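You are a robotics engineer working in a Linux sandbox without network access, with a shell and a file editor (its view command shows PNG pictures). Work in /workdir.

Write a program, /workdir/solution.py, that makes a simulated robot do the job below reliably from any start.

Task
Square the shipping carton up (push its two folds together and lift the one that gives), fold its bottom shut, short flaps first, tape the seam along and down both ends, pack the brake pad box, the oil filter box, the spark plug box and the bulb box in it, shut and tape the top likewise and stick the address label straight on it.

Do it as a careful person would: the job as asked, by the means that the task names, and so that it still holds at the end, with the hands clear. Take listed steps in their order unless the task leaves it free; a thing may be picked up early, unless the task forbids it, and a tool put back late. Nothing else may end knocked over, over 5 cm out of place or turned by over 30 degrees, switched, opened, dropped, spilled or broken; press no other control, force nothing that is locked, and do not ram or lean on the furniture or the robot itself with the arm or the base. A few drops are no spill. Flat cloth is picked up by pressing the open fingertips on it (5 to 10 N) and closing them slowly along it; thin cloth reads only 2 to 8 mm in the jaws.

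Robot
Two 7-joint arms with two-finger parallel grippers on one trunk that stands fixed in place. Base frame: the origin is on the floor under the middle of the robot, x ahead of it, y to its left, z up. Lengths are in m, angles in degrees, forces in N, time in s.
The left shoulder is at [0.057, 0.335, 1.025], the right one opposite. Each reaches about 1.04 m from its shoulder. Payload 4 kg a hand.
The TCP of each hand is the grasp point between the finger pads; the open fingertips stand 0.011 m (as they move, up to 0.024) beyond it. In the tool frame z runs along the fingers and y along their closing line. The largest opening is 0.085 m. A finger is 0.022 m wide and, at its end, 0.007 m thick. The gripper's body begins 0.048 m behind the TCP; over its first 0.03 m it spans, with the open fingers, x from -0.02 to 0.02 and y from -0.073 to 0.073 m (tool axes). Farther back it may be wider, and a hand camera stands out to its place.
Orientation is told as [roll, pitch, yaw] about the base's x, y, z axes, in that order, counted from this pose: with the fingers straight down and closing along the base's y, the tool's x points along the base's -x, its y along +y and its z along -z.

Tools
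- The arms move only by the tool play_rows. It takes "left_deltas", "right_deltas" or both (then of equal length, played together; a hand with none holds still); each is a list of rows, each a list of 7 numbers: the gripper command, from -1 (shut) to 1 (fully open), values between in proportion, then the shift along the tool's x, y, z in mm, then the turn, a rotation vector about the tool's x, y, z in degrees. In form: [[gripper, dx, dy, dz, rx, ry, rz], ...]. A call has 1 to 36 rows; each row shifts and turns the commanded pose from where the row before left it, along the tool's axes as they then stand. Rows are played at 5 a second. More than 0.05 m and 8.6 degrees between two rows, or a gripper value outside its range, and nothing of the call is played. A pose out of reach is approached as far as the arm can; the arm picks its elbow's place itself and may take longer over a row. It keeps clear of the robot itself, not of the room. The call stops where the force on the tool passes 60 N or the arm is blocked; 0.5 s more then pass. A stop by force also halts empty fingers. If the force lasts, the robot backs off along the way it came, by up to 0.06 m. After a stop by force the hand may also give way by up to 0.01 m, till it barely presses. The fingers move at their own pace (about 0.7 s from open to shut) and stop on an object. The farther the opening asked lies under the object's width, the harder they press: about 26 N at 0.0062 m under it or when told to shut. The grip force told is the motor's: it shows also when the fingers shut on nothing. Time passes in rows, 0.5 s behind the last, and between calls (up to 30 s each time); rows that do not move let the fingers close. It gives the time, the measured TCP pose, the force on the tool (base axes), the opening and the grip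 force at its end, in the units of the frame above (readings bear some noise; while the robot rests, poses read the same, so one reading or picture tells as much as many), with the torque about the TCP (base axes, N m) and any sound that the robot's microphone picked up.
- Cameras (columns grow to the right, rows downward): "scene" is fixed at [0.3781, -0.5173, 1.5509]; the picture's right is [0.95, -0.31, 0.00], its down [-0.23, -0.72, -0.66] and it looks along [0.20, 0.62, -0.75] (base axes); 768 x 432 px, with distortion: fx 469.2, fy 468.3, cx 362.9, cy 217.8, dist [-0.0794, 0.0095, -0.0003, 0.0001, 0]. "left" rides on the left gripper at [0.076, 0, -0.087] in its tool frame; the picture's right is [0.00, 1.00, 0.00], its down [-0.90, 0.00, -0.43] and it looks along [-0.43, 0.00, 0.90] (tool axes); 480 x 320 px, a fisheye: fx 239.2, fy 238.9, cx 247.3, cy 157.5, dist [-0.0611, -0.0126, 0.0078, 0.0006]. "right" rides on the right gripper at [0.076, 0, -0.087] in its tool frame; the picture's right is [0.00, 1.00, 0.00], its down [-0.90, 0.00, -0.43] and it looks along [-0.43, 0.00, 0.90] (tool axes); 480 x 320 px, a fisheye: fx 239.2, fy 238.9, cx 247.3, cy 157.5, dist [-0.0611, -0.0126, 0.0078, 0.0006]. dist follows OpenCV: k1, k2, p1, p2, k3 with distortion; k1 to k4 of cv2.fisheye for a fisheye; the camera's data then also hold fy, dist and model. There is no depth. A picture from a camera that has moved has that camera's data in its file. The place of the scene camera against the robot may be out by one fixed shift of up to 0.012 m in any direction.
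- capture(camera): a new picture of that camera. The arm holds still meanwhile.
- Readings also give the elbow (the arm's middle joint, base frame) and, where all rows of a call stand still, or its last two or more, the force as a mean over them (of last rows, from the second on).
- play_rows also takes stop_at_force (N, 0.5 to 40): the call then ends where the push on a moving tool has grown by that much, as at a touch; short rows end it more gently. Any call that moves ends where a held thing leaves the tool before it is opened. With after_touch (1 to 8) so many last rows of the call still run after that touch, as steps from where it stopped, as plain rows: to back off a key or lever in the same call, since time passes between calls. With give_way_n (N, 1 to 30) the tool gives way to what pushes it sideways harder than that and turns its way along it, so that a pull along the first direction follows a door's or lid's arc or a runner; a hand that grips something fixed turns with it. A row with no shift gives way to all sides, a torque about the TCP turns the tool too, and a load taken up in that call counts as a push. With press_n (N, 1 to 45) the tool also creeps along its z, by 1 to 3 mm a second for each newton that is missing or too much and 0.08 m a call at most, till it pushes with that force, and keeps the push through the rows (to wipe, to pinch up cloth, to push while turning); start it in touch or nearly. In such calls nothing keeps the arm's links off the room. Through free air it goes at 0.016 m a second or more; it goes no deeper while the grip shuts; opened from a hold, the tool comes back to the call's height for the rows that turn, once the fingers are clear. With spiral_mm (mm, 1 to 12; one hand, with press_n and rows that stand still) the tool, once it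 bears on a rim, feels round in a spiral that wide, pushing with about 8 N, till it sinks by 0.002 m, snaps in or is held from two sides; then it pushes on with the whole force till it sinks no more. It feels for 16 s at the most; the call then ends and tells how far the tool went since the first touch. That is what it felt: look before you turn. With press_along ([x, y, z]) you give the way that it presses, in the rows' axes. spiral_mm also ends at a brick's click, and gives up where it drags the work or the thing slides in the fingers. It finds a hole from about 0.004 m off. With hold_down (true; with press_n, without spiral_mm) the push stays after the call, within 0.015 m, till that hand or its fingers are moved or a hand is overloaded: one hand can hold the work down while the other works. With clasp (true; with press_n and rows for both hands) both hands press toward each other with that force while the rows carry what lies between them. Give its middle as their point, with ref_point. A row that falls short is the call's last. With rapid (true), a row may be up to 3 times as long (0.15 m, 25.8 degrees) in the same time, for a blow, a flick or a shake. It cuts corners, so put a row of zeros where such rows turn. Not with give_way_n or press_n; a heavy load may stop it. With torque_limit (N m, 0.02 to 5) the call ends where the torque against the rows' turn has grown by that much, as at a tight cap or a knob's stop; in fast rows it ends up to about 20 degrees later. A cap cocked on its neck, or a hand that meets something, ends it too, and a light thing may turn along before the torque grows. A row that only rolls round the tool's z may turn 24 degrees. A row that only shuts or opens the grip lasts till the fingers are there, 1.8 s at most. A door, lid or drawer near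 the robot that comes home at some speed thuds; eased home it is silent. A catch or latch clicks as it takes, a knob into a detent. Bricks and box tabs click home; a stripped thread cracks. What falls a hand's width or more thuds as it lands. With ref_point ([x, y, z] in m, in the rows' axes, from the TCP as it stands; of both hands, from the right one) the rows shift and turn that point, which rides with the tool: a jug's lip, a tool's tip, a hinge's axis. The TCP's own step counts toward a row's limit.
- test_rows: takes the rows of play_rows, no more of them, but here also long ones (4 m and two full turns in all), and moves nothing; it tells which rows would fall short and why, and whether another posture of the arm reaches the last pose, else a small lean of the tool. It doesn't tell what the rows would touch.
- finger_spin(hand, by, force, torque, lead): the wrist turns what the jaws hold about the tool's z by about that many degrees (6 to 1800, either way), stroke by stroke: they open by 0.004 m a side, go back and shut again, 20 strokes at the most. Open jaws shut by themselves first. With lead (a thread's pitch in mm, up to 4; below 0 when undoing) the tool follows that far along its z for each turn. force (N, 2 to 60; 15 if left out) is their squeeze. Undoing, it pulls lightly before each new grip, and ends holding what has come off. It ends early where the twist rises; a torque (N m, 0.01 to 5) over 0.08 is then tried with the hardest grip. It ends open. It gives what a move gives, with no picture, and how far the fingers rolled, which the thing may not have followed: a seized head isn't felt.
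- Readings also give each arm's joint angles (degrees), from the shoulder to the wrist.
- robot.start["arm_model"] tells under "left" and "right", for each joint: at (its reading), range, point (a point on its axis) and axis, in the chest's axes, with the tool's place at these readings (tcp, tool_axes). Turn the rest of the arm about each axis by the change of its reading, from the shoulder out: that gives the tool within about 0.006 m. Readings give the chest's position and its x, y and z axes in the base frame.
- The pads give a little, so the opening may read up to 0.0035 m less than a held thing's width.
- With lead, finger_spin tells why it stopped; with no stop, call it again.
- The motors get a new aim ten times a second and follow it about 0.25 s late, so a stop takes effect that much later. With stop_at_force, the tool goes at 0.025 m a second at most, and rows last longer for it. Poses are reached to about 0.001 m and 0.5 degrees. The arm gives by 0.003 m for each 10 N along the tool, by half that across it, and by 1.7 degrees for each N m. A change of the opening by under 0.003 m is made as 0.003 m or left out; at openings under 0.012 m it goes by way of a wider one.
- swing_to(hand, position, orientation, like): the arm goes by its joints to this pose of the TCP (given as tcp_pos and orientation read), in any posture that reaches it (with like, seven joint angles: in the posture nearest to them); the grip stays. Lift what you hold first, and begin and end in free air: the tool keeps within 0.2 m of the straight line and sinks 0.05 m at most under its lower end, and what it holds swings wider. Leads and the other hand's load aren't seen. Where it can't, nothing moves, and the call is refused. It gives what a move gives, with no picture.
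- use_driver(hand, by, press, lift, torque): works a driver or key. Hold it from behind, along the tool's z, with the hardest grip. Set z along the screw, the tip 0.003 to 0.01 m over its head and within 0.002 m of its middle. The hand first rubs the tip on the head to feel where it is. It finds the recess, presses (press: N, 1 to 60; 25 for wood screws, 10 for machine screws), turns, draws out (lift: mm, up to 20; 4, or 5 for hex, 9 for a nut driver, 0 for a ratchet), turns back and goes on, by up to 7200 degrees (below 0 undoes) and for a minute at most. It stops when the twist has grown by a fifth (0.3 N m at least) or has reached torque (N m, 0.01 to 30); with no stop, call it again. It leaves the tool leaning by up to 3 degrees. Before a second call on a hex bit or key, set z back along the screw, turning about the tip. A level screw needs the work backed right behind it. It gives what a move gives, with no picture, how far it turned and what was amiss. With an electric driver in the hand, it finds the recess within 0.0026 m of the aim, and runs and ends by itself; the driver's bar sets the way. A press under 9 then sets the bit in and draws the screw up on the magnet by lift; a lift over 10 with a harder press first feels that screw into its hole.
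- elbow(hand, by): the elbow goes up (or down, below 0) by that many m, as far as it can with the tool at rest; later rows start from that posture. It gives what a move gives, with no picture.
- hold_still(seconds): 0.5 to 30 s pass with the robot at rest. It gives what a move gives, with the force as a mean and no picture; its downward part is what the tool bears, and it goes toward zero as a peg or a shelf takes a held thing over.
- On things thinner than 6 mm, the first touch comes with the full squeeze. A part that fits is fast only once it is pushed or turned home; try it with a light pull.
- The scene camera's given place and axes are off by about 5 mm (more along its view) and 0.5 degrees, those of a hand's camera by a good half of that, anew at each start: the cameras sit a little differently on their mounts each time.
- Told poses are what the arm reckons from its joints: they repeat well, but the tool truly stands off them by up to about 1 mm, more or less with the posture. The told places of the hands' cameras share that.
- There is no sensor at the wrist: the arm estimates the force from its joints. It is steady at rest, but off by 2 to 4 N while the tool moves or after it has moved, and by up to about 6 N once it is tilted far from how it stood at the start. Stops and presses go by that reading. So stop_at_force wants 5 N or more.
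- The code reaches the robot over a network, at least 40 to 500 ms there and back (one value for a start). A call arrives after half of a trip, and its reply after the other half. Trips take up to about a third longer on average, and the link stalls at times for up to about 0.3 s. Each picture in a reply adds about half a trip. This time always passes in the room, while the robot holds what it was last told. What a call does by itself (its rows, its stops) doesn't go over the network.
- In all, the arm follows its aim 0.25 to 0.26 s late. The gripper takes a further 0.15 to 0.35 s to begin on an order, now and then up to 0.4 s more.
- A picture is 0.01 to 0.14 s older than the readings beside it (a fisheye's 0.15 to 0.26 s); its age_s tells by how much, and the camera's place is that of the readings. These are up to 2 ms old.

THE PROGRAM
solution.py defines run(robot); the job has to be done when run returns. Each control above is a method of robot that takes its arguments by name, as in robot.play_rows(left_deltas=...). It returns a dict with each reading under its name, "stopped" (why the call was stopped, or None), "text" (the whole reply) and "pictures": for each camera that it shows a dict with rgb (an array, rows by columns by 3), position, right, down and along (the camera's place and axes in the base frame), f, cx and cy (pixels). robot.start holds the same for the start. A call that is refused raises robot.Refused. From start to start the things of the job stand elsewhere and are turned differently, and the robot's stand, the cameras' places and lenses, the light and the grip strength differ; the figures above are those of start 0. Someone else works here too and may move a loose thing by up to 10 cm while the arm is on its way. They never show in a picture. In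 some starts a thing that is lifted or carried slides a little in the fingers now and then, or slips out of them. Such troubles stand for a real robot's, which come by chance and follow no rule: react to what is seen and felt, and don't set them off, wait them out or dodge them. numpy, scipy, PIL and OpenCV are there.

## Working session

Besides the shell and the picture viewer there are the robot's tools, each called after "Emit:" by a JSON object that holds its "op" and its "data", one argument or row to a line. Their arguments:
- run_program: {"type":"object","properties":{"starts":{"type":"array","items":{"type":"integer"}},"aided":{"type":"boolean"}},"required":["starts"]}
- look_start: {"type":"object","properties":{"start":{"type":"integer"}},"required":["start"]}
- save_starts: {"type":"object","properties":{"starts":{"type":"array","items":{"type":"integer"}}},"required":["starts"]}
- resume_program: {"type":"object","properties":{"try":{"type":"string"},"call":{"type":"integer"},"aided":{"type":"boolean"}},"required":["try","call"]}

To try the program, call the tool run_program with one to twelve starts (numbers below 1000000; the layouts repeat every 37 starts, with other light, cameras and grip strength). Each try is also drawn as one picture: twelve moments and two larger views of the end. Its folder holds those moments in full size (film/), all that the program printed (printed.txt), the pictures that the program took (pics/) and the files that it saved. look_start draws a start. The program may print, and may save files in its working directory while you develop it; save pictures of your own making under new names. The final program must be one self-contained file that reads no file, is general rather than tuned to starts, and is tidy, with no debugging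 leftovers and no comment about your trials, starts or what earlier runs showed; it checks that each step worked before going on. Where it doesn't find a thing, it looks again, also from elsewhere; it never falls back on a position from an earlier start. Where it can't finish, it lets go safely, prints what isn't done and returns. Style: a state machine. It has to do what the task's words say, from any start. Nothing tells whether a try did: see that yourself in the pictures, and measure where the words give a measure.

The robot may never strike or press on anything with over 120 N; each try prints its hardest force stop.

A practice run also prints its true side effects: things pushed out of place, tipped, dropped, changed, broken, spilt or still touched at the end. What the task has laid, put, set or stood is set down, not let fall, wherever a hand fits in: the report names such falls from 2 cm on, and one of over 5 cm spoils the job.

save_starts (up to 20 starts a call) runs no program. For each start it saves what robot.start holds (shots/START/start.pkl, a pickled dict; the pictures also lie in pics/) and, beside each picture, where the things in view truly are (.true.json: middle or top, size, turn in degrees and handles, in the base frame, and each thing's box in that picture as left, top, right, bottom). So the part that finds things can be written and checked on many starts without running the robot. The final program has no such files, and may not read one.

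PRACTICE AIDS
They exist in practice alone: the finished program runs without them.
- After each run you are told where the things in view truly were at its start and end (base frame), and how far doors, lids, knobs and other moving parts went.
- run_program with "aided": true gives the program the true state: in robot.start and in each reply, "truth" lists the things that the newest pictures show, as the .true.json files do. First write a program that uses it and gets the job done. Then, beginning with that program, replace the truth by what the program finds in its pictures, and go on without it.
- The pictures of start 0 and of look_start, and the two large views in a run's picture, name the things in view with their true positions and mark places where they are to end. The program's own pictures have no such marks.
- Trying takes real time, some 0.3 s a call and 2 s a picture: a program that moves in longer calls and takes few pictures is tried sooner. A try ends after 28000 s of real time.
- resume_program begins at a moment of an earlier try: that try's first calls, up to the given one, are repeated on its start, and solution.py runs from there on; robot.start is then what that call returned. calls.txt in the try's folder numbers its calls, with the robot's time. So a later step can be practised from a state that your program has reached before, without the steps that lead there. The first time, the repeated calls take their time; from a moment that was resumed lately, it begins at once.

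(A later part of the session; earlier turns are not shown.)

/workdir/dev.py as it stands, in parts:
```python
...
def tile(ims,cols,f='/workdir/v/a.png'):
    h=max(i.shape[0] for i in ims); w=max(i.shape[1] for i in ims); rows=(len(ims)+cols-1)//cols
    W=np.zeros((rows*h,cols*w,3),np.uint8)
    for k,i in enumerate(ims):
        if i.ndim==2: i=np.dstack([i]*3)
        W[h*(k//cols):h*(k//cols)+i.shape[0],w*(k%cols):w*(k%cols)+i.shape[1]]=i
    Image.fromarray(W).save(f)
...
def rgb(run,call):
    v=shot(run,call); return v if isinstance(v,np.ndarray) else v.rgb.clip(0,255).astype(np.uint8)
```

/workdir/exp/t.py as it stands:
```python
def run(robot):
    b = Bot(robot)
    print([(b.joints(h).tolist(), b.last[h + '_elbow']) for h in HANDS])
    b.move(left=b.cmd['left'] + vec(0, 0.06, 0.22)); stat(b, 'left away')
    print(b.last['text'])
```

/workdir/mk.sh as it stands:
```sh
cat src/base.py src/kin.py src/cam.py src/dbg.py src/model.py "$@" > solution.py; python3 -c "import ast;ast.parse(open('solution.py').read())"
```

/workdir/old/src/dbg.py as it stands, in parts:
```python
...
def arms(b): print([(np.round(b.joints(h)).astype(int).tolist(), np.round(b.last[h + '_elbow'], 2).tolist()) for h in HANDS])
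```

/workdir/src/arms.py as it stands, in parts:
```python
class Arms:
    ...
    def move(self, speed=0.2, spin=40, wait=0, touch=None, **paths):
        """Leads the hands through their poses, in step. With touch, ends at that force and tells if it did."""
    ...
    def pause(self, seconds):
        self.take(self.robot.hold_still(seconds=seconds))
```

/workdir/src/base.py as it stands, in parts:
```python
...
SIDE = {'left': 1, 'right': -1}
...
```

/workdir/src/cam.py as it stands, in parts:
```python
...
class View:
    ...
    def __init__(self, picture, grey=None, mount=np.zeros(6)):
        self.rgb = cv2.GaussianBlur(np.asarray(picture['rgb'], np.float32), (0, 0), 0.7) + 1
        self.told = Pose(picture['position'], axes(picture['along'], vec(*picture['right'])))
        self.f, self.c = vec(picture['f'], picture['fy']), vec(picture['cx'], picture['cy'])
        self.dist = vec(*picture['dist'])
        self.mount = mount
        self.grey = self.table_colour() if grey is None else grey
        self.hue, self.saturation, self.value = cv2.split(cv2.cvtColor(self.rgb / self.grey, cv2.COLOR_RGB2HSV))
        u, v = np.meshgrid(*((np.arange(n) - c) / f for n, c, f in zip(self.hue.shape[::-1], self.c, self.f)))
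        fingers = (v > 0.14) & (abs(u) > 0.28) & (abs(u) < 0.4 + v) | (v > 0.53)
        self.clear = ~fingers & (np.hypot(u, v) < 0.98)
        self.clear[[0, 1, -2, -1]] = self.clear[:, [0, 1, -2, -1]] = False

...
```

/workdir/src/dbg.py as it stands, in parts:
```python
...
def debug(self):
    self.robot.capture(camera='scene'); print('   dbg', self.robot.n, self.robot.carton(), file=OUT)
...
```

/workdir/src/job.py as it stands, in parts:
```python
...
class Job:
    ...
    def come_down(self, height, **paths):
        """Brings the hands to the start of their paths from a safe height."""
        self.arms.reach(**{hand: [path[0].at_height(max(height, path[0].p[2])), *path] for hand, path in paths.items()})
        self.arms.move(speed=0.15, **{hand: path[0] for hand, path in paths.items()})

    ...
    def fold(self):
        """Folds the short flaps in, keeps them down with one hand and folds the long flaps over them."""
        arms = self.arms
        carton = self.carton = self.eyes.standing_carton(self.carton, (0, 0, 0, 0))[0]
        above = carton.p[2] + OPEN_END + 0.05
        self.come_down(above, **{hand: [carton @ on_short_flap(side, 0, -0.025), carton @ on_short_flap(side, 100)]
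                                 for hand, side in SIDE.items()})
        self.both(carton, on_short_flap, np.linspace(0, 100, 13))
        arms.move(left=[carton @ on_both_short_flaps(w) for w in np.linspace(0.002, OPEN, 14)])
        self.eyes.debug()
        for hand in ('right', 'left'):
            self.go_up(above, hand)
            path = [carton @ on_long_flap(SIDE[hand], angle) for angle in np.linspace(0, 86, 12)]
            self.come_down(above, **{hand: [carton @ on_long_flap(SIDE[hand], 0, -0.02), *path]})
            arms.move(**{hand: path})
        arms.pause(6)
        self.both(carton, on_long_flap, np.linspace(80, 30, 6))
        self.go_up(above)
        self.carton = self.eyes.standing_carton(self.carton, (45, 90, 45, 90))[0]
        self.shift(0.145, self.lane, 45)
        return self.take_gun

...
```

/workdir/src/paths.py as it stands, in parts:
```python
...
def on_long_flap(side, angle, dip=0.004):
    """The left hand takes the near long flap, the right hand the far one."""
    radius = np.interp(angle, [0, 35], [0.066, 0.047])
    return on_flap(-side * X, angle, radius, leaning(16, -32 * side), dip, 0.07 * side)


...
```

```bash
cd /workdir && cat src/eyes.py src/grips.py src/dbg.py mk.py dev.py t.py
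```

```text
class Eyes:
    """Finds the things of the job with the two hands' cameras."""

    def __init__(self, robot, arms):
        self.robot, self.arms = robot, arms
        self.grey, self.mount = {}, {hand: np.zeros(6) for hand in SIDE}

    def view(self, hand):
        return View(self.robot.capture(camera=hand)['pictures'][hand], self.grey[hand], self.mount[hand])

    def views(self, **poses):
        self.arms.reach(wait=0.4, **poses)
        return [self.view(hand) for hand in poses]

    def find(self, what, near, stations, fit):
        """Looks from stations(near) until fit(views, near) is sure of the thing, from higher up if it is not."""
        offsets = [vec(0, 0, 0), vec(-0.06, 0, 0.06), vec(0.02, 0, 0.03)]
        for _ in range(5):
            pose, joints, match = fit(self.views(**{hand: station + offsets[0]
                                                    for hand, station in stations(near).items()}), near)
            if match < 0.55:
                offsets = offsets[1:] + offsets[:1]
            elif np.linalg.norm(pose.p - near.p) < 0.04:
                return pose, joints
            else:
                near = pose
        raise Trouble(f'the {what} is not to be seen')

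    def survey(self):
        """The table's near edge, and the poses of carton, tape gun, label and boxes."""
        first = [View(self.robot.start['pictures'][hand]) for hand in SIDE]
        self.grey = {hand: view.grey for hand, view in zip(SIDE, first)}
        edge = table_edge(first)
        y = fit_flat(first, level(edge + 0.16, 0, TABLE))[0].p[1]
        second = self.views(**{hand: looking(vec(edge + 0.26, y + 0.26 * side, 1.16), vec(edge + 0.19, y + 0.2 * side, TABLE))
                               for hand, side in SIDE.items()})
        flat = fit_flat(second, level(edge + 0.16, y, TABLE))[0]
        flat = self.calibrate(flat, first, second)
        gun = fit_gun(second[1:], level(edge + 0.37, y - 0.38, GUN_HEIGHT))[0]
        label = fit_label(second[:1], level(edge + 0.33, y + 0.3, TABLE + FEEDER[2]))[0]
        boxes = {name: fit_box(name, second[:1], level(edge + 0.12, y + 0.33, TABLE))[:2] for name in BOXES}
        return edge, flat, gun, label, boxes

    def calibrate(self, flat, *pairs):
        """Works out how the cameras sit on their mounts from pairs of views of the flat carton."""
        patches = [view.patch('brown', flat.p, 0.15) for pair in pairs for view in pair]
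        points = borders(flat_shape(), 16)

        def pixels(x):
            mounts = list(x[3:].reshape(2, 6)) * len(pairs)
            return [patch.view.project(level(x[0], x[1], TABLE, x[2]) @ points, mount)
                    for patch, mount in zip(patches, mounts)]

        spread = np.r_[0.02, 0.02, 5, ([0.0015] * 3 + [0.0025] * 3) * 2]
        x = fit_outline(patches, pixels, np.r_[flat.p[:2], flat.yaw, np.zeros(12)], spread)[0]
        self.mount = dict(zip(SIDE, x[3:].reshape(2, 6)))
        for pair in pairs:
            for hand, view in zip(SIDE, pair):
                view.mount = self.mount[hand]
        return level(x[0], x[1], TABLE, x[2])

    def carton(self, near, rise, fit):
        return self.find('carton', near, lambda pose: {hand: viewing(side, pose.p + rise * Z)
                                                       for hand, side in SIDE.items()}, fit)

    def flat_carton(self, near):
        return self.carton(near, 0, fit_flat)[0]

    def lying_carton(self, near):
        return self.carton(near, HALF_WIDTH, fit_lying)

    def standing_carton(self, near, flaps):
        return self.carton(near, 0, lambda views, pose: fit_standing(views, pose, flaps))

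    def gun(self, near):
        def stations(pose):
            middle = pose @ vec(-0.19, 0.04, 0)
            return {'right': looking(middle + 0.29 * Z, middle)}
        return self.find('tape gun', near, stations, fit_gun)[0]

    def gun_in_hand(self):
        self.view('right')
        return GUN_GRIP

    def boxes(self, known):
        return known

    def box(self, name, near, size):
        return self.find(name, near, lambda pose: {'left': looking(pose.p + vec(0.02, 0, 0.29), pose.p)},
                         lambda views, pose: fit_box(name, views, pose))

    def label(self, near):
        return self.find('label', near, lambda pose: {'left': looking(pose.p + 0.24 * Z, pose.p)}, fit_label)[0]

    def debug(self):
        pass


def hand_points(w):
    """Points on the outside of the fingers, their links and the camera."""
    tip = tip_reach(w)
    profile = [(w / 2, tip), (w / 2 + 0.007, tip), (w / 2 + 0.009, tip - 0.03), (w / 2 + 0.031, tip - 0.048),
               (0.06 + 0.15 * w, -0.085)]
    finger = np.concatenate([np.linspace(a, b, 6) for a, b in zip(profile, profile[1:])])
    return np.array([(x, side * y, z) for y, z in finger for side in (1, -1) for x in (-0.011, 0, 0.011)]
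                    + [(x, y, -0.083) for x in (-0.053, 0.063, 0.097) for y in (-0.015, 0.015)])


def clearance(points, blocks):
    """The least distance of the points from blocks, given as (pose, size); below 0 inside."""
    gaps = [abs(pose.inv() @ points) - np.divide(size, 2) for pose, size in blocks]
    return min((np.linalg.norm(np.maximum(gap, 0), axis=-1) + np.minimum(gap.max(-1), 0)).min() for gap in gaps)


def box_grips(pose, size, blocks):
    """Ways to take a box across its width, best first.

    Each is (merit, the hand's pose, the hand's pose in the frame of the box's foot once it is held).
    """
    length, width, height = size
    depth = min(height - 0.004, 0.028)
    ways = []
    for yaw in range(0, 360, 90 if length - width < 0.002 else 180):
        box = pose.turned(Z, yaw)
        for offset in np.linspace(-1, 1, 5) * (length / 2 - 0.022):
            held = tip_at(vec(offset, 0, height - depth), axes(-Z, X), width - 0.0035)
            for roll in (0, 14, -14, 28, -28):
                w = min(OPEN, width * cosd(roll) + height * abs(sind(roll)) + 0.01)
                rise = (w / 2 + 0.007) * abs(sind(roll)) - height / 2 * (1 - cosd(roll))
                hand = box @ Pose(rise * Z, turn(X, roll)) @ (held + -height / 2 * Z).jaws(w)
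                room = min(clearance(hand.back(d) @ hand_points(w), blocks) for d in np.arange(0, 0.09, 0.01))
                cost = abs(offset) / 8 + rise / 2 + 0.004 * (wrap(box.yaw + 20) / 120) ** 4
                ways.append((min(room, 0.012) - cost, hand, held))
    return sorted(ways, key=lambda way: -way[0])


# ================= development only
import json, inspect, os
np.set_printoptions(precision=3, suppress=True, linewidth=200)
def P4(p): return [round(float(v), 4) for v in (*p.p, p.yaw)]
class Spy:
    def __init__(s, r): s.r = r; s.start = r.start; s.Refused = r.Refused; s.T = {}; s.n = RESUME['call'] if RESUME else 0; s.last = r.start; s.log = open('log.jsonl', 'w'); s.note('start', {}, r.start)
    def tag(s):
        f = inspect.currentframe(); t = []
        while f:
            if isinstance(f.f_locals.get('self'), (Job, Eyes)) and f.f_code.co_name not in ('both', 'come_down', 'go_up', 'find', 'views', 'view', '<listcomp>'): t.append('%s:%d' % (f.f_code.co_name, f.f_lineno))
            f = f.f_back
        return '/'.join(t[::-1])
    def note(s, name, kw, r):
        if 'truth' in r: s.T = {t['name'].replace('shipping carton ', ''): t for t in r['truth']}
        d = {k: v for k, v in r.items() if k not in ('pictures', 'text', 'arm_model')}
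        d['tail'] = [l for l in r.get('text', '').split('\n') if not re.match(r'(left|right)(_| joints allow)|clock|chest', l)]
        d.update(n=s.n, name=name, tag=s.tag(), kw=kw)
        s.log.write(json.dumps(d, default=lambda a: np.asarray(a).tolist()) + '\n'); s.log.flush()
        if name != 'capture': s.last = r
        if r.get('stopped') or 'out of reach' in r.get('text', ''): print('  !', s.n, d['tag'], ' | '.join(d['tail'])[-150:].replace('; the commanded pose is now the measured one', ''), file=OUT)
    def __getattr__(s, name):
        def call(**kw):
            s.n += 1
            try: r = getattr(s.r, name)(**kw)
            except s.Refused as e: s.note('refused', kw, s.last); raise
            s.note(name, kw, r); return r
        return call
    def carton(s):
        T = s.T; out = ' '.join('%s=%g' % (''.join(w[0] for w in n.replace('back', 'K').split()), t['now']) for n, t in sorted(T.items()) if abs(t.get('now', 0)) > 0.5 and n not in ('back wall', 'right wall'))
        if 'left wall' in T and 'right wall' in T:
            a, b = vec(*T['left wall']['centre']), vec(*T['right wall']['centre']); out = '%s %.1f ' % (np.round((a + b) / 2, 4).tolist(), np.degrees(np.arctan2(b[0] - a[0], a[1] - b[1]))) + out
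        return out
OUT = open('out.txt', 'w', buffering=1)
_find = Eyes.find
def find(self, what, near, stations, fit, *a, **k):
    def fit2(views, near):
        r = fit(views, near); t = next((t for n, t in self.robot.T.items() if what in n and 'feeder' not in n), None)
        print('   see', self.robot.n, what, P4(r[0]), *[np.round(x, 2) if not isinstance(x, str) else x for x in r[1:]], '| true', self.robot.carton() if what == 'carton' else t and (t['centre'], t['yaw'], t['tilt'], t.get('handles', '')), file=OUT)
        return r
    return _find(self, what, near, stations, fit2, *a, **k)
Eyes.find = find
def debug(self):
    self.robot.capture(camera='scene'); print('   dbg', self.robot.n, self.robot.carton(), file=OUT)
Eyes.debug = debug
def dump(o):
    if isinstance(o, Pose): return {'Pose': [o.p.tolist(), o.R.tolist(), o.w]}
    if isinstance(o, set): return {'set': list(o)}
    return {'arr': o.tolist()} if isinstance(o, np.ndarray) else o.item()
def undump(d): return Pose(*d['Pose']) if 'Pose' in d else np.array(d['arr']) if 'arr' in d else set(d['set']) if 'set' in d else d
def note_state(job, name):
    r = job.arms.robot
    st = dict(call=r.n, state=name, job={k: v for k, v in vars(job).items() if k not in ('arms', 'eyes')}, eyes=dict(grey=job.eyes.grey, mount=job.eyes.mount),
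              arms=dict(aim=job.arms.aim, holding=job.arms.holding), room=job.arms.kin['left'].elbow_room, model=MODEL)
    open('states.jsonl', 'a').write(json.dumps(st, default=dump) + '\n')
    print('#', name, 'call', r.n, 't', r.last['clock'], file=OUT)
def run(robot):
    global MODEL
    MODEL = RESUME['model'] if RESUME else {k: robot.start[k] for k in ('arm_model', 'chest position', 'chest axes')}
    spy = Spy(robot); spy.start = {**robot.start, **MODEL}
    job = Job(spy); state = job.survey
    if RESUME:
        for o, k in ((job, 'job'), (job.eyes, 'eyes'), (job.arms, 'arms')): vars(o).update(RESUME[k])
        job.arms.kin['left'].elbow_room = RESUME['room']; state = getattr(job, RESUME['state'])
    try:
        while state and not (state.__name__ == STOP and spy.n > (RESUME or {}).get('call', 0)):
            note_state(job, state.__name__); state = state()
        note_state(job, state and state.__name__)
    except Trouble as e:
        import traceback; print('TROUBLE', spy.n, e, [(f.name, f.lineno) for f in traceback.extract_tb(e.__traceback__)][1:4])
# mk.py [stop=STATE] [from=RUN:CALL] : builds the development solution.py
import sys,json,glob
a=dict(x.split('=') for x in sys.argv[1:])
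s=''.join(open('src/%s.py'%f).read() for f in 'base kin arms paths grips cam shapes fits eyes job dbg'.split())
r='None'
if 'from' in a:
    run,call=a['from'].split(':'); L=[l for l in open(glob.glob('runs/%s/**/states.jsonl'%run,recursive=True)[0]) if json.loads(l)['call']==int(call)]
    r='json.loads(%r, object_hook=undump)'%L[-1]
s+='STOP = %r\nRESUME = %s\n'%(a.get('stop'),r)
if 'extra' in a: s+=open(a['extra']).read()
open('solution.py','w').write(s); compile(s,'solution.py','exec')
for _f in ('base','kin','cam','shapes'): exec(open('/workdir/src/%s.py'%_f).read())
import pickle, json, glob, sys, time
from PIL import Image
np.set_printoptions(precision=4,suppress=True,linewidth=170)
def pic(f):
    d=json.load(open(f.replace('.png','.json'))); d['rgb']=np.array(Image.open(f).convert('RGB')); return d
def load(f,grey=None): return View(pic(f),grey)
def tile(ims,cols,f='/workdir/v/a.png'):
    h=max(i.shape[0] for i in ims); w=max(i.shape[1] for i in ims); rows=(len(ims)+cols-1)//cols
    W=np.zeros((rows*h,cols*w,3),np.uint8)
    for k,i in enumerate(ims):
        if i.ndim==2: i=np.dstack([i]*3)
        W[h*(k//cols):h*(k//cols)+i.shape[0],w*(k%cols):w*(k%cols)+i.shape[1]]=i
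    Image.fromarray(W).save(f)
def truths(n):
    T={}
    for f in glob.glob('/workdir/shots/%d/pics/*.true.json'%n):
        for t in json.load(open(f))['things']: T[t['name']]=t
    return T
def overlay(patch,pts):
    im=np.clip(patch.view.rgb,0,255).astype(np.uint8); im[patch.mask&~grow(patch.mask,-1)]=(255,0,255)
    px=patch.view.project(pts)
    for p in px[patch.on_outline(px)]: cv2.circle(im,tuple(np.round(p).astype(int).tolist()),1,(0,255,255),-1)
    return im
def flat_true(T):
    t=T['shipping carton back wall']; yaw=np.degrees(np.arctan2(-t['axis'][1],-t['axis'][0]))
    if 0:
        d=vec(*T['shipping carton left wall']['centre'])-t['pivot']; yaw=np.degrees(np.arctan2(-d[0],d[1]))
    return level(*t['centre'][:2],TABLE,yaw)@Pose([0.0007,0.075,0])
for _f in ('paths','grips','fits'): exec(open('/workdir/src/%s.py'%_f).read())
def undump(d): return Pose(*d['Pose']) if 'Pose' in d else np.array(d['arr']) if 'arr' in d else d
def states(run): return [json.loads(l,object_hook=undump) for l in open('/workdir/runs/%s/states.jsonl'%run)]
def log(run): return [json.loads(l) for l in open('/workdir/runs/%s/log.jsonl'%run)]
def shot(run,call):
    """the View of the capture with this call number"""
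    caps=[d for d in log(run) if d['name']=='capture']; F=sorted(glob.glob('/workdir/runs/%s/pics/*.png'%run))[-len(caps):]
    i=[d['n'] for d in caps].index(call); cam=caps[i]['kw']['camera']; assert cam in F[i]
    if cam=='scene': return pic(F[i])['rgb']
    e=states(run)[-1]['eyes']; return View(pic(F[i]),e['grey'][cam],e['mount'][cam])
def rgb(run,call):
    v=shot(run,call); return v if isinstance(v,np.ndarray) else v.rgb.clip(0,255).astype(np.uint8)
from dev import *
ims=[]
for run in ('045_start5','045_start32','045_start19'):
    S=states(run)[-1]['job']; v=shot(run,3); P=S['label']; print(P.p,P.yaw,S['gun'].p,S['gun'].yaw,[(b[0].p[:2].round(3).tolist(),round(b[0].yaw)) for b in S['boxes'].values()],states(run)[-1]['eyes']['mount'])
    ims.append(overlay(v.patch('white',P.p,0.12,True),P@borders(label_shape())))
for c in (126,128):
    v=shot('045_start5',c); P=level(0.61,0.335,0.759,-81); ims.append(overlay(v.patch('green',P.p,0.2,True),P@borders(cuboid(BOXES['bulb box'][1]))))
ims.append(v.coloured('green')*255)
tile(ims,3)
```

```bash
cd /workdir && python3 - <<'E'
s=open('src/cam.py').read()
s=s.replace("""        self.hue, self.saturation, self.value = cv2.split(cv2.cvtColor(self.rgb / self.grey, cv2.COLOR_RGB2HSV))
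""","""        balanced = (self.rgb / self.grey).astype(np.float32)
        self.hue, self.saturation, self.value = cv2.split(cv2.cvtColor(balanced, cv2.COLOR_RGB2HSV))
""")
open('src/cam.py','w').write(s)
E
python3 t.py; cat runs/045_start5/out.txt | cut -c1-220
```

```text
[0.7634 0.2557 0.815 ] -0.7099968298427743 [ 0.7793 -0.4473  0.769 ] -0.030321674414323267 [([0.493, 0.229], 143), ([0.554, 0.265], 45), ([0.605, 0.215], 89), ([0.611, 0.335], 99)] {'left': array([ 0.0016, -0.0015, -0.0021, -0.0002, -0.0005,  0.0081]), 'right': array([ 0.0009, -0.0018, -0.0065,  0.0017, -0.0052,  0.0015])}
[0.8583 0.1933 0.815 ] -16.9819291447092 [ 0.8746 -0.4233  0.769 ] 9.005071482792676 [([0.639, 0.219], 90), ([0.654, 0.271], 45), ([0.721, 0.202], 109), ([0.718, 0.378], 99)] {'left': array([ 0.0022, -0.0041, -0.002 ,  0.0047, -0.0001,  0.0074]), 'right': array([ 0.0019, -0.002 ,  0.0015,  0.0018,  0.0025,  0.0018])}
[0.7627 0.2019 0.815 ] -26.71079316518695 [ 0.8484 -0.3746  0.769 ] 9.709477095316378 [([0.476, 0.247], 116), ([0.52, 0.355], 61), ([0.597, 0.186], 74), ([0.605, 0.34], 108)] {'left': array([ 0.0028,  0.0003,  0.0035, -0.0008,  0.0001,  0.0002]), 'right': array([-0.0005,  0.0015,  0.0028,  0.0001, -0.0014, -0.0003])}
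# survey call 0 t 0.0
# lay_out call 4 t 13.7
   see 7 carton [0.6158, -0.0659, 0.74, -0.2179] [] 1.0 | true [0.6145, -0.065, 0.746] -0.3 lw=2
# square call 7 t 17.6
# stand call 17 t 55.8
   see 20 carton [0.616, -0.083, 0.74, 0.2584] [88.82] 0.93 | true [0.615, -0.082, 0.819] 0.5 lw=88.9
# fold call 27 t 81.5
   see 30 carton [0.5457, -0.0821, 0.8643, 0.9568] [0.38 3.5  1.27 2.33] 0.95 | true [0.545, -0.08, 0.864] 0.5 lw=88.4
   dbg 35 [0.544, -0.0855, 0.864] 1.5 fbf=2.5 lbf=104.6 lw=88.3 rbf=94.8
   see 49 carton [0.585, -0.0869, 0.8643, -29.2883] [ 2.2  89.9  45.85 90.82] 0.88 | true [0.5845, -0.0875, 0.864] -29.6 Kbf=46.5 fbf=1.4 ftf=1.3 lbf=88.6 lw=92.3 rbf=84.4
# take_gun call 55 t 139.6
   see 58 carton [0.5873, -0.0772, 0.8643, 43.0187] [ 0.34 89.95 41.65 89.55] 0.81 | true [0.5855, -0.075, 0.864] 43.0 Kbf=41.5 fbf=-1.3 lbf=88.1 lw=91.7 rbf=84.1
   see 60 tape gun [0.7793, -0.4473, 0.769, -0.0303] [] 0.96 | true ([0.64, -0.395, 0.769], 0.0, 0, [[0.547, -0.412, 0.769]])
# tape call 65 t 157.2
  ! 76 tape:1080 stopped in row 3 (left hand): the held thing left the tool
   see 92 carton [0.6426, -0.1696, 0.8643, 42.1005] [89.46 90.   54.39 90.  ] 0.87 | true Kbf=48.7 fbf=-1.4 ftf=1.3 lbf=88.4 ltf=1.3 lw=91.7 rbf=85.3
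   see 95 carton [0.6423, -0.1691, 0.8643, 42.652] [88.48 89.92 53.8  89.98] 0.77 | true [0.64, -0.168, 0.864] 42.8 Kbf=48.7 fbf=-1.4 ftf=1.3 lbf=88.4 ltf=1.3 lw=91.7 rbf=85.3
# turn_over call 102 t 259.8
   see 105 carton [0.5608, -0.0806, 0.8643, -3.1971] [90.71 89.86 91.11 90.62] 0.73 | true [0.5605, -0.0805, 0.864] -2.8 Kbf=46.5 fbf=0.8 lbf=88.6 ltf=1.3 lw=92.4 rbf=84.3
   see 115 carton [0.537, -0.0824, 0.79, -0.0114] [-33.38  14.65   2.18  13.42] 0.68 | true [0.494, -0.081, 0.819] 0.5 Kbf=45.3 Ktf=0.7 fbf=1.2 ltf=1.3 lw=90.9 rtf=1.3
# pack call 121 t 306.3
   see 124 carton [0.5336, 0.0024, 0.79, 0.1965] [-35.06  15.     2.87  11.88] 0.67 | true [0.49, 0.003, 0.819] 0.5 Kbf=45.3 Ktf=0.7 fbf=1.2 ltf=1.4 lw=90.9 rtf=1.3
   see 126 bulb box [0.597, 0.3393, 0.759, -111.4761] [0.07 0.04 0.04] 0.5 | true ([0.61, 0.335, 0.759], -81.0, 0, '')
   see 128 bulb box [0.6253, 0.342, 0.759, 125.7993] [0.07 0.04 0.04] 0.59 | true ([0.61, 0.335, 0.759], -81.0, 0, '')
  ! 133 pack:1129  row 1 (left hand): the force on the tool changed by as much as was asked; the commanded pose now lies on the row's line, as far along as the tool got
```

View /workdir/v/a.png

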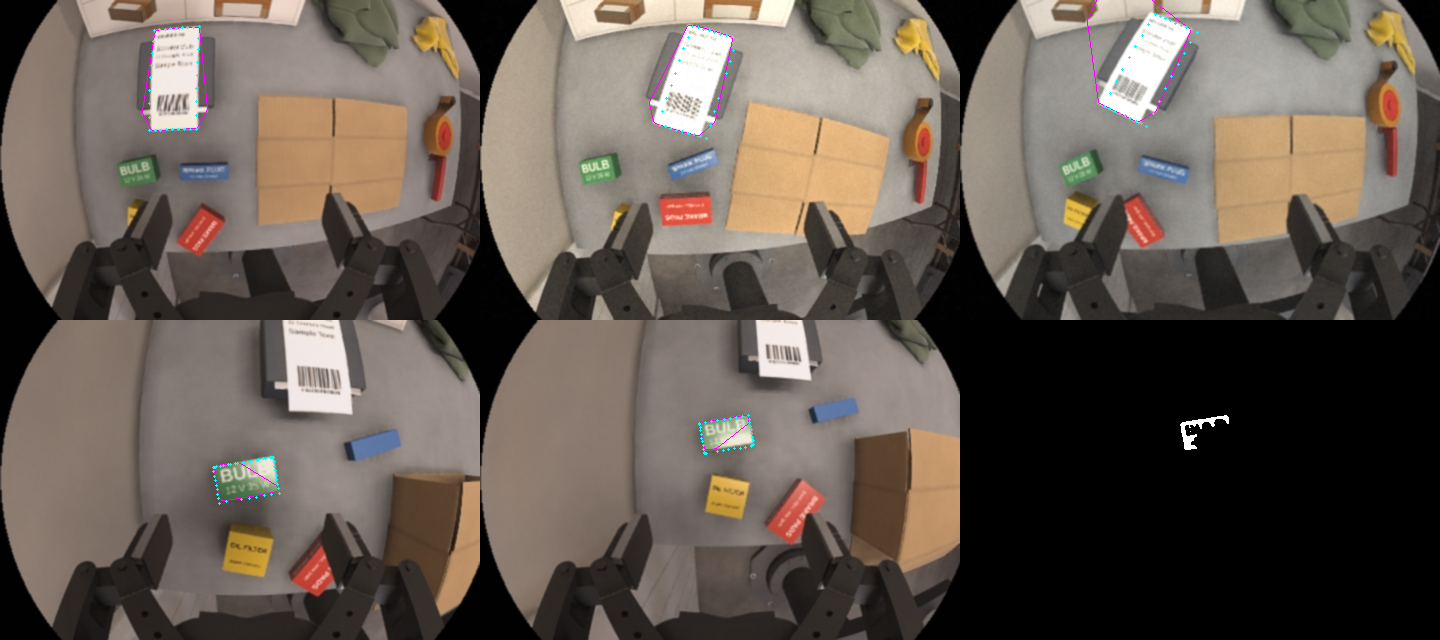

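```bash
cd /workdir && python3 - <<'E'
s=open('src/job.py').read()
s=s.replace("""            path = [carton @ on_long_flap(SIDE[hand], angle) for angle in np.linspace(0, 86, 12)]
            self.come_down(above, **{hand: [carton @ on_long_flap(SIDE[hand], 0, -0.02), *path]})
            arms.move(**{hand: path})
        arms.pause(6)
""","""            path = [carton @ on_long_flap(SIDE[hand], angle) for angle in np.linspace(0, 90, 12)]
            self.come_down(above, **{hand: [carton @ on_long_flap(SIDE[hand], 0, -0.02), *path]})
            arms.move(**{hand: path + [carton @ on_long_flap(SIDE[hand], 90, 0.011 if hand == 'right' else 0.004)]})
            self.eyes.debug()
        arms.pause(6)
""")
open('src/job.py','w').write(s)
E
python3 mk.py from=045_start5:27 stop=turn_over
```

```text
(no output)
```

Emit:
{"op": "resume_program", "data": {
  "try": "045_start5",
  "call": 27,
  "aided": true
}}

```text
start 5: the program ran to its end; ended at 259 s after 78 calls; force stops 0; side effects: none; picture: runs/046_start5/film.png
truly, at the start (base frame, m): shipping carton middle [0.615, 0.01, 0.742], turned -90.0 degrees; brake pad box middle [0.491, 0.229, 0.755], turned 143.0 degrees; shipping carton inside top [0.572, 0.01, 0.818], turned -90.0 degrees; oil filter box middle [0.52, 0.335, 0.764], turned -102.0 degrees; spark plug box middle [0.605, 0.215, 0.753], turned -90.0 degrees; bulb box middle [0.61, 0.335, 0.759], turned -81.0 degrees; address label middle [0.762, 0.255, 0.815], turned -90.0 degrees; shipping carton back bottom flap middle [0.528, -0.14, 0.751], turned to 0.0 degrees (shut 90.0, open 0.0); shipping carton right bottom flap middle [0.532, -0.175, 0.744], turned to -0.0 degrees (shut 90.0, open 0.0); shipping carton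 front bottom flap middle [0.528, 0.01, 0.742], turned to 0.0 degrees (shut 90.0, open 0.0); shipping carton left bottom flap middle [0.532, 0.045, 0.748], turned to 0.0 degrees (shut 90.0, open 0.0); shipping carton back wall middle [0.614, -0.14, 0.751], turned to 178.0 degrees (shut 90.0, open 0.0); shipping carton right wall middle [0.614, -0.175, 0.744], turned to 2.0 degrees (shut 90.0, open 0.0); shipping carton left wall middle [0.615, 0.045, 0.748], turned to 2.0 degrees (shut 90.0, open 0.0); label feeder middle [0.765, 0.255, 0.777], turned -90.0 degrees; shipping carton back top flap middle [0.701, -0.14, 0.751], turned to 0.0 degrees (shut 90.0, open 0.0)
truly, at the end (base frame, m): shipping carton middle [0.473, -0.08, 0.864], turned -90.0 degrees; brake pad box middle [0.491, 0.229, 0.755], turned 143.0 degrees; shipping carton inside top [0.55, -0.079, 0.906], turned -90.0 degrees; oil filter box middle [0.52, 0.335, 0.764], turned -102.0 degrees; spark plug box middle [0.655, 0.156, 0.753], turned -74.0 degrees; bulb box middle [0.61, 0.335, 0.759], turned -81.0 degrees; address label middle [0.762, 0.255, 0.815], turned -90.0 degrees; shipping carton left bottom flap middle [0.549, -0.006, 0.911], turned to 86.2 degrees (shut 90.0, open 0.0); shipping carton right bottom flap middle [0.55, -0.154, 0.91], turned to 87.2 degrees (shut 90.0, open 0.0); shipping carton left wall middle [0.549, 0.032, 0.864], turned to 89.4 degrees (shut 90.0, open 0.0); shipping carton right wall middle [0.55, -0.192, 0.864], turned to 89.4 degrees (shut 90.0, open 0.0); shipping carton back bottom flap middle [0.598, -0.08, 0.938], turned to 48.0 degrees (shut 90.0, open 0.0); shipping carton front bottom flap middle [0.474, -0.08, 0.95], turned to 1.3 degrees (shut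 90.0, open 0.0); shipping carton back wall middle [0.627, -0.08, 0.864], turned to 90.6 degrees (shut 90.0, open 0.0); shipping carton left top flap middle [0.549, 0.032, 0.782], turned to 0.3 degrees (shut 90.0, open 0.0); shipping carton right top flap middle [0.55, -0.192, 0.782], turned to -0.0 degrees (shut 90.0, open 0.0)
truly, parts that move: shipping carton back bottom flap turns from 90 (shut) to 0 (open) degrees: 0 at the start, 0 to 90.4 on the way, 48 at the end; shipping carton right bottom flap turns from 90 (shut) to 0 (open) degrees: -0 at the start, -0 to 94.2 on the way, 87.2 at the end; shipping carton front bottom flap turns from 90 (shut) to 0 (open) degrees: 0 at the start, -0.1 to 4 on the way, 1.3 at the end; shipping carton left bottom flap turns from 90 (shut) to 0 (open) degrees: 0 at the start, 0 to 105 on the way, 86.2 at the end; shipping carton back wall turns from 90 (shut) to 0 (open) degrees: 178 at the start, 46.9 to 178 on the way, 90.6 at the end; shipping carton right wall turns from 90 (shut) to 0 (open) degrees: 2 at the start, 2 to 133.1 on the way, 89.4 at the end; shipping carton left wall turns from 90 (shut) to 0 (open) degrees: 2 at the start, 2 to 133.1 on the way, 89.4 at the end; shipping carton back top flap turns from 90 (shut) to 0 (open) degrees: 0 at the start, -5.8 to 1.1 on the way, 0.5 at the end
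```

```bash
cd /workdir && cat runs/046_start5/out.txt | cut -c1-220; cat > lg.py <<'E'
import sys,json
run=sys.argv[1]; a,b=int(sys.argv[2]),int(sys.argv[3])
for l in open('/workdir/runs/%s/log.jsonl'%run):
    d=json.loads(l)
    if a<=d['n']<=b and d['name']!='capture':
        print(d['n'],d['name'][:5],d['tag'][-22:],round(d['clock']),*['| %s %s F%s w%.1f'%(h[0],[round(x,3) for x in d[h+'_tcp_pos']],[round(x) for x in d[h+'_force']],1000*d[h+'_gripper_width']) for h in (sys.argv[4:] or ('left','right'))],d.get('heard') or '')
E
python3 lg.py 046_start5 30 50; ls runs/046_start5/pics | head -30
```

```text
# fold call 27 t 81.5
   see 30 carton [0.5459, -0.0822, 0.8643, 0.9777] [0.32 3.04 1.29 1.89] 0.95 | true [0.545, -0.08, 0.864] 0.5 lw=88.4
   dbg 35 [0.544, -0.0865, 0.864] 1.5 fbf=2.5 lbf=104.9 lw=88.3 rbf=94.2
   dbg 40 [0.542, -0.086, 0.864] 1.5 Kbf=90.3 fbf=3.9 ftf=1.3 lbf=104.7 lw=89.6 rbf=90
   dbg 45 [0.5885, -0.0915, 0.864] -26.2 Kbf=90 fbf=4 ftf=-1.8 lbf=89.7 lw=92.4 rbf=89.7
   see 51 carton [0.5873, -0.0905, 0.8643, -26.4215] [ 1.43 89.87 49.11 90.81] 0.93 | true [0.587, -0.091, 0.864] -27.0 Kbf=50 fbf=1.4 lbf=88.7 lw=92.3 rbf=85
   see 54 carton [0.5883, -0.0915, 0.8643, -26.751] [88.31 89.8  49.73 90.38] 0.87 | true [0.587, -0.091, 0.864] -27.0 Kbf=50 fbf=1.4 lbf=88.7 lw=92.3 rbf=85
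  ! 59 fold:1052/shift:1028 stopped in row 4 (left hand): the held thing left the tool
# take_gun call 61 t 145.1
   see 64 carton [0.5783, -0.0779, 0.8643, 37.6212] [ 1.53 89.92 44.6  90.03] 0.93 | true [0.5775, -0.0765, 0.864] 37.7 Kbf=45 ftf=1.8 lbf=85.7 lw=89.1 rbf=87.2
   see 66 tape gun [0.7793, -0.447, 0.769, 0.1057] [] 0.96 | true ([0.64, -0.395, 0.769], 0.0, 0, [[0.547, -0.412, 0.769]])
# tape call 71 t 163.0
  ! 82 tape:1082 stopped in row 3 (left hand): the held thing left the tool
   see 98 carton [0.5808, -0.1026, 0.8643, 36.3423] [35.16 90.   50.62 90.  ] 0.79 | true [0.58, -0.101, 0.864] 36.3 Kbf=49.2 ftf=1.3 lbf=86.8 lw=89.8 rbf=86.9
# turn_over call 105 t 258.5
31 play_ fold:1037 88 | l [0.525, 0.074, 1.038] F[0, 0, 0] w1.6 | r [0.53, -0.239, 1.037] F[-1, 0, 1] w1.3 
32 play_ fold:1037 89 | l [0.525, 0.075, 0.983] F[0, 0, 0] w1.6 | r [0.531, -0.239, 0.982] F[1, 0, -1] w1.3 
33 play_ fold:1039 92 | l [0.527, -0.028, 0.928] F[0, -2, 2] w1.3 | r [0.53, -0.173, 0.928] F[0, 1, 6] w1.6 
34 play_ fold:1040 96 | l [0.521, -0.077, 0.918] F[-2, 5, 9] w85.1 | r [0.531, -0.176, 0.927] F[0, -2, 5] w1.3 
36 play_ fold:1043 98 | l [0.521, -0.078, 0.918] F[-2, 5, 10] w85.1 | r [0.531, -0.177, 1.037] F[1, 0, -2] w1.3 
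37 play_ fold:1045 99 | l [0.521, -0.078, 0.918] F[-1, 4, 9] w85.1 | r [0.652, -0.163, 1.037] F[0, 1, 0] w1.3 
38 play_ fold:1045 100 | l [0.521, -0.078, 0.918] F[-1, 4, 10] w85.1 | r [0.652, -0.164, 0.999] F[1, 0, 0] w1.3 
39 play_ fold:1046 104 | l [0.521, -0.079, 0.918] F[0, 2, 9] w85.1 | r [0.582, -0.158, 0.935] F[-1, -1, 8] w2.0 
41 play_ fold:1043 105 | l [0.518, -0.078, 1.04] F[-1, 0, 0] w85.1 | r [0.582, -0.158, 0.935] F[0, -1, 9] w2.0 
42 play_ fold:1045 107 | l [0.43, -0.002, 1.039] F[0, 0, 0] w2.3 | r [0.582, -0.158, 0.935] F[-1, -1, 8] w2.0 
43 play_ fold:1045 108 | l [0.43, -0.003, 0.996] F[0, 0, 0] w2.3 | r [0.582, -0.158, 0.935] F[-1, 0, 9] w2.0 
44 play_ fold:1046 111 | l [0.521, -0.005, 0.94] F[-3, 2, 3] w2.0 | r [0.585, -0.161, 0.936] F[4, -3, 8] w1.6 
46 hold_ fold:1048 118 | l [0.521, -0.005, 0.94] F[-3, 2, 3] w2.0 | r [0.585, -0.16, 0.936] F[4, -3, 8] w1.6 
47 play_ fold:1049 120 | l [0.479, -0.009, 0.978] F[1, 0, 0] w2.3 | r [0.603, -0.158, 0.98] F[0, 0, -2] w1.3 
48 play_ fold:1050 121 | l [0.48, -0.009, 1.038] F[0, 0, 0] w2.3 | r [0.603, -0.158, 1.037] F[0, 0, -2] w1.3 
49 play_ _carton:883/carton:873 124 | l [0.493, 0.067, 1.142] F[-1, 0, 0] w85.1 | r [0.493, -0.23, 1.139] F[0, 0, 0] w85.1 
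041_left.json
041_left.png
042_right.json
042_right.png
048_scene.json
048_scene.png
054_scene.json
054_scene.png
060_scene.json
060_scene.png
066_left.json
066_left.png
067_right.json
067_right.png
070_left.json
070_left.png
071_right.json
071_right.png
082_left.json
082_left.png
083_right.json
083_right.png
086_right.json
086_right.png
101_right.json
101_right.png
123_left.json
123_left.png
124_right.json
124_right.png
```

```bash
cd /workdir && cat > t.py <<'E'
from dev import *
ims=[cv2.resize(rgb('046_start5',c)[100:340,330:650],None,fx=2,fy=2,interpolation=cv2.INTER_CUBIC) for c in (35,40,45)]
tile(ims,3)
E
python3 t.py; ls exp old old/src; ls runs | tr '\n' ' '
```

```text
exp:
e1.py
e10.py
e11.py
e12.py
e13.py
e2.py
e3.py
e4.py
e5.py
e5b.py
e6.py
e7.py
e8.py
e8b.py
e9.py
gun.py
t.py

old:
src

old/src:
base.py
cam.py
dbg.py
kin.py
model.py
003_start0 004_start0 005_start0 006_start5 007_start5 008_start5 009_start5 010_start5 011_start5 012_start5 013_start5 014_start1 015_start0 015_start1 015_start2 015_start3 015_start4 015_start5 015_start6 015_start7 016_start5 017_start5 018_start5 019_start5 020_start5 021_start5 022_start5 023_start5 024_start5 025_start5 026_start5 027_start5 028_start5 029_start5 030_start5 031_start5 032_start5 033_start5 034_start5 035_start5 036_start5 037_start5 038_start5 039_start5 040_start5 041_start5 042_start5 043_start5 044_start5 045_start17 045_start19 045_start32 045_start5 046_start5 
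```

View /workdir/v/a.png

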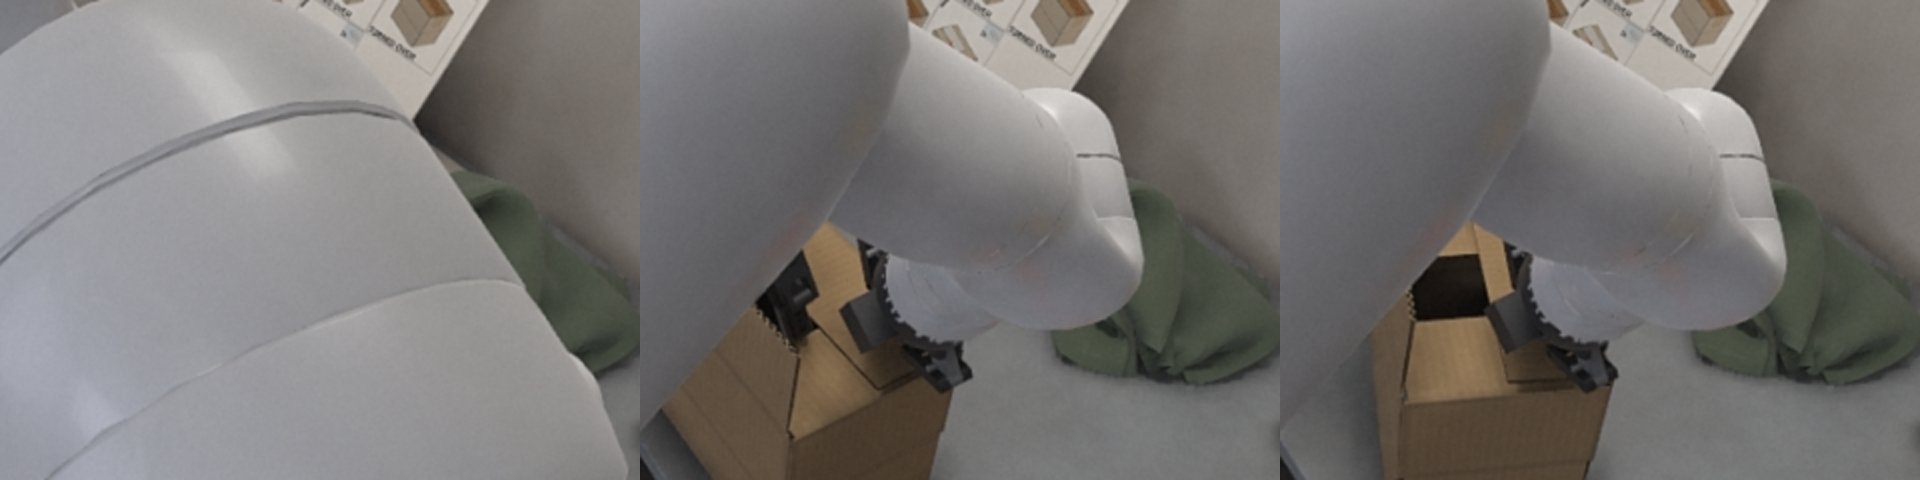

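```bash
cd /workdir && grep -l "fbf=\(8\|9\)[0-9]" runs/*/printed.txt | head -20; grep -n "long" exp/e[3-7]*.py | head -20; ls -la exp | awk '{print $8,$9}' | tr '\n' ' '
```

```text
runs/033_start5/printed.txt
runs/034_start5/printed.txt
runs/035_start5/printed.txt
runs/036_start5/printed.txt
runs/037_start5/printed.txt
runs/038_start5/printed.txt
runs/039_start5/printed.txt
  07:10 . 07:47 .. 06:14 e1.py 06:54 e10.py 07:01 e11.py 07:08 e12.py 07:15 e13.py 06:05 e2.py 06:17 e3.py 06:21 e4.py 06:24 e5.py 06:26 e5b.py 06:37 e6.py 06:43 e7.py 06:43 e8.py 06:45 e8b.py 06:48 e9.py 07:13 gun.py 06:34 t.py 
```

```bash
cd /workdir && cat exp/e6.py | cut -c1-250; head -c 2500 runs/033_start5/printed.txt
```

```text
def run(robot):
    b = Bot(robot)
    snap(b, 'scene')
    C = Pose([0.6145, 0.010, TABLE]); W = 0.03; S = 0.09
    def LH(y, z, lean): return C @ tip_at([0, y, z], axes([0, -sind(lean), -cosd(lean)], Y), 0.05, x=-0.011)
    def RH(y, z, w=W, side=1): return C @ tip_at([0, y, z], axes([0, sind(20), -cosd(20)], X), w, y=side * w / 2)
    def both(t, f=None):
        sh = -np.interp(t, [10, 60], [0, S])
        if f is None: f = np.interp(t, [2, 6, 15, 40, 80], [0.008, 0.014, 0.013, 0.007, 0.002])
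        A = vec(0.11 + sh, 0.0035); Cc = A + vec(-0.22 - 0.15 * cosd(t), 0.15 * sind(t)); d = unit(A - Cc)
        lean = np.interp(t, [40, 90], [5, 33])
        return LH(A[0] - f * d[0] + 0.0035 * sind(t), 0.0016 + 0.022 * sind(lean), lean), RH(*(Cc + f * d - vec(0.0035 * sind(t), np.interp(t, [50, 85], [0, 0.005]))))
    def roof(t, dip): return RH(-0.11 - S - 0.15 * cosd(t) + 0.026, 0.007 + 0.15 * sind(t) - dip, 0.06, -1)
    l, r = both(2, -0.01)
    b.move(left=l + 0.08 * Z, right=r + 0.08 * Z)
    b.move(left=[l, both(2)[0]], right=[r, both(2)[1]], speed=0.06)
    w = [both(t) for t in np.linspace(2, 94, 30)[1:]]
    b.move(left=[x[0] for x in w], right=[x[1] for x in w]); stat(b, 'open')
    b.move(right=RH(-0.11 - S - 0.15 * cosd(95) + 0.026, 0.157 - 0.011, W, -1), speed=0.04); stat(b, 'pressed')
    b.move(right=[RH(-0.11 - S - 0.15 * cosd(96) + 0.026, 0.157 - 0.011, w, -1) for w in np.linspace(W, 0.06, 7)]); stat(b, 'widened')
    b.move(left=[b.cmd['left'] + vec(0, 0.02, 0.02), b.cmd['left'] + vec(0, 0.10, 0.24)]); stat(b, 'left away')
    b.move(right=[roof(t, np.interp(t, [100, 130], [0.011, 0.004])) for t in np.linspace(96, 131, 12)]); stat(b, 'peak')
    b.last = robot.hold_still(seconds=10)
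    b.move(right=[roof(t, np.interp(t, [90, 130], [0.004, 0.004])) for t in np.linspace(131, 90, 12)]); stat(b, 'back')
    b.move(right=[roof(85, -0.008), roof(80, -0.05)], speed=0.04); stat(b, 'free')
    print([(b.joints(h).tolist(), b.last[h + '_elbow']) for h in HANDS])
[([20, 25, -22, 91, 7, 41, 6], [0.22, 0.28, 1.41]), ([-70, 42, -56, 91, -26, 52, 26], [0.15, -0.6, 1.34])]
  swing right 157.9 [ -62.   18.  -65.  111.  -57.   10. -105.] 
ready droop 0.6 pry 0.6 [-234.   34.    1.] 0.022 40.7
[([20, 25, -22, 91, 7, 41, 6], [0.22, 0.28, 1.41]), ([-62, 18, -65, 111, -57, 10, -105], [0.11, -0.44, 1.43])]
1.9821328026445508 [ 53.7102  57.7087 -42.5187  82.9493 -74.5287 -99.9999 -70.9271]
held t=161.9 | l e=[2.4, -1.4, 13.0] F=[-2.0, 0.3, 20.3] | r e=[-0.5, -0.3, -0.3] F=[0.6, 0.6, -4.6] | Kbf=90.4 Kw=91 fbf=90.4 ftf=-2.3 lbf=91.6 rbf=91.1 rw=89 C=[0.497, -0.103, 0.864] -72 90
```

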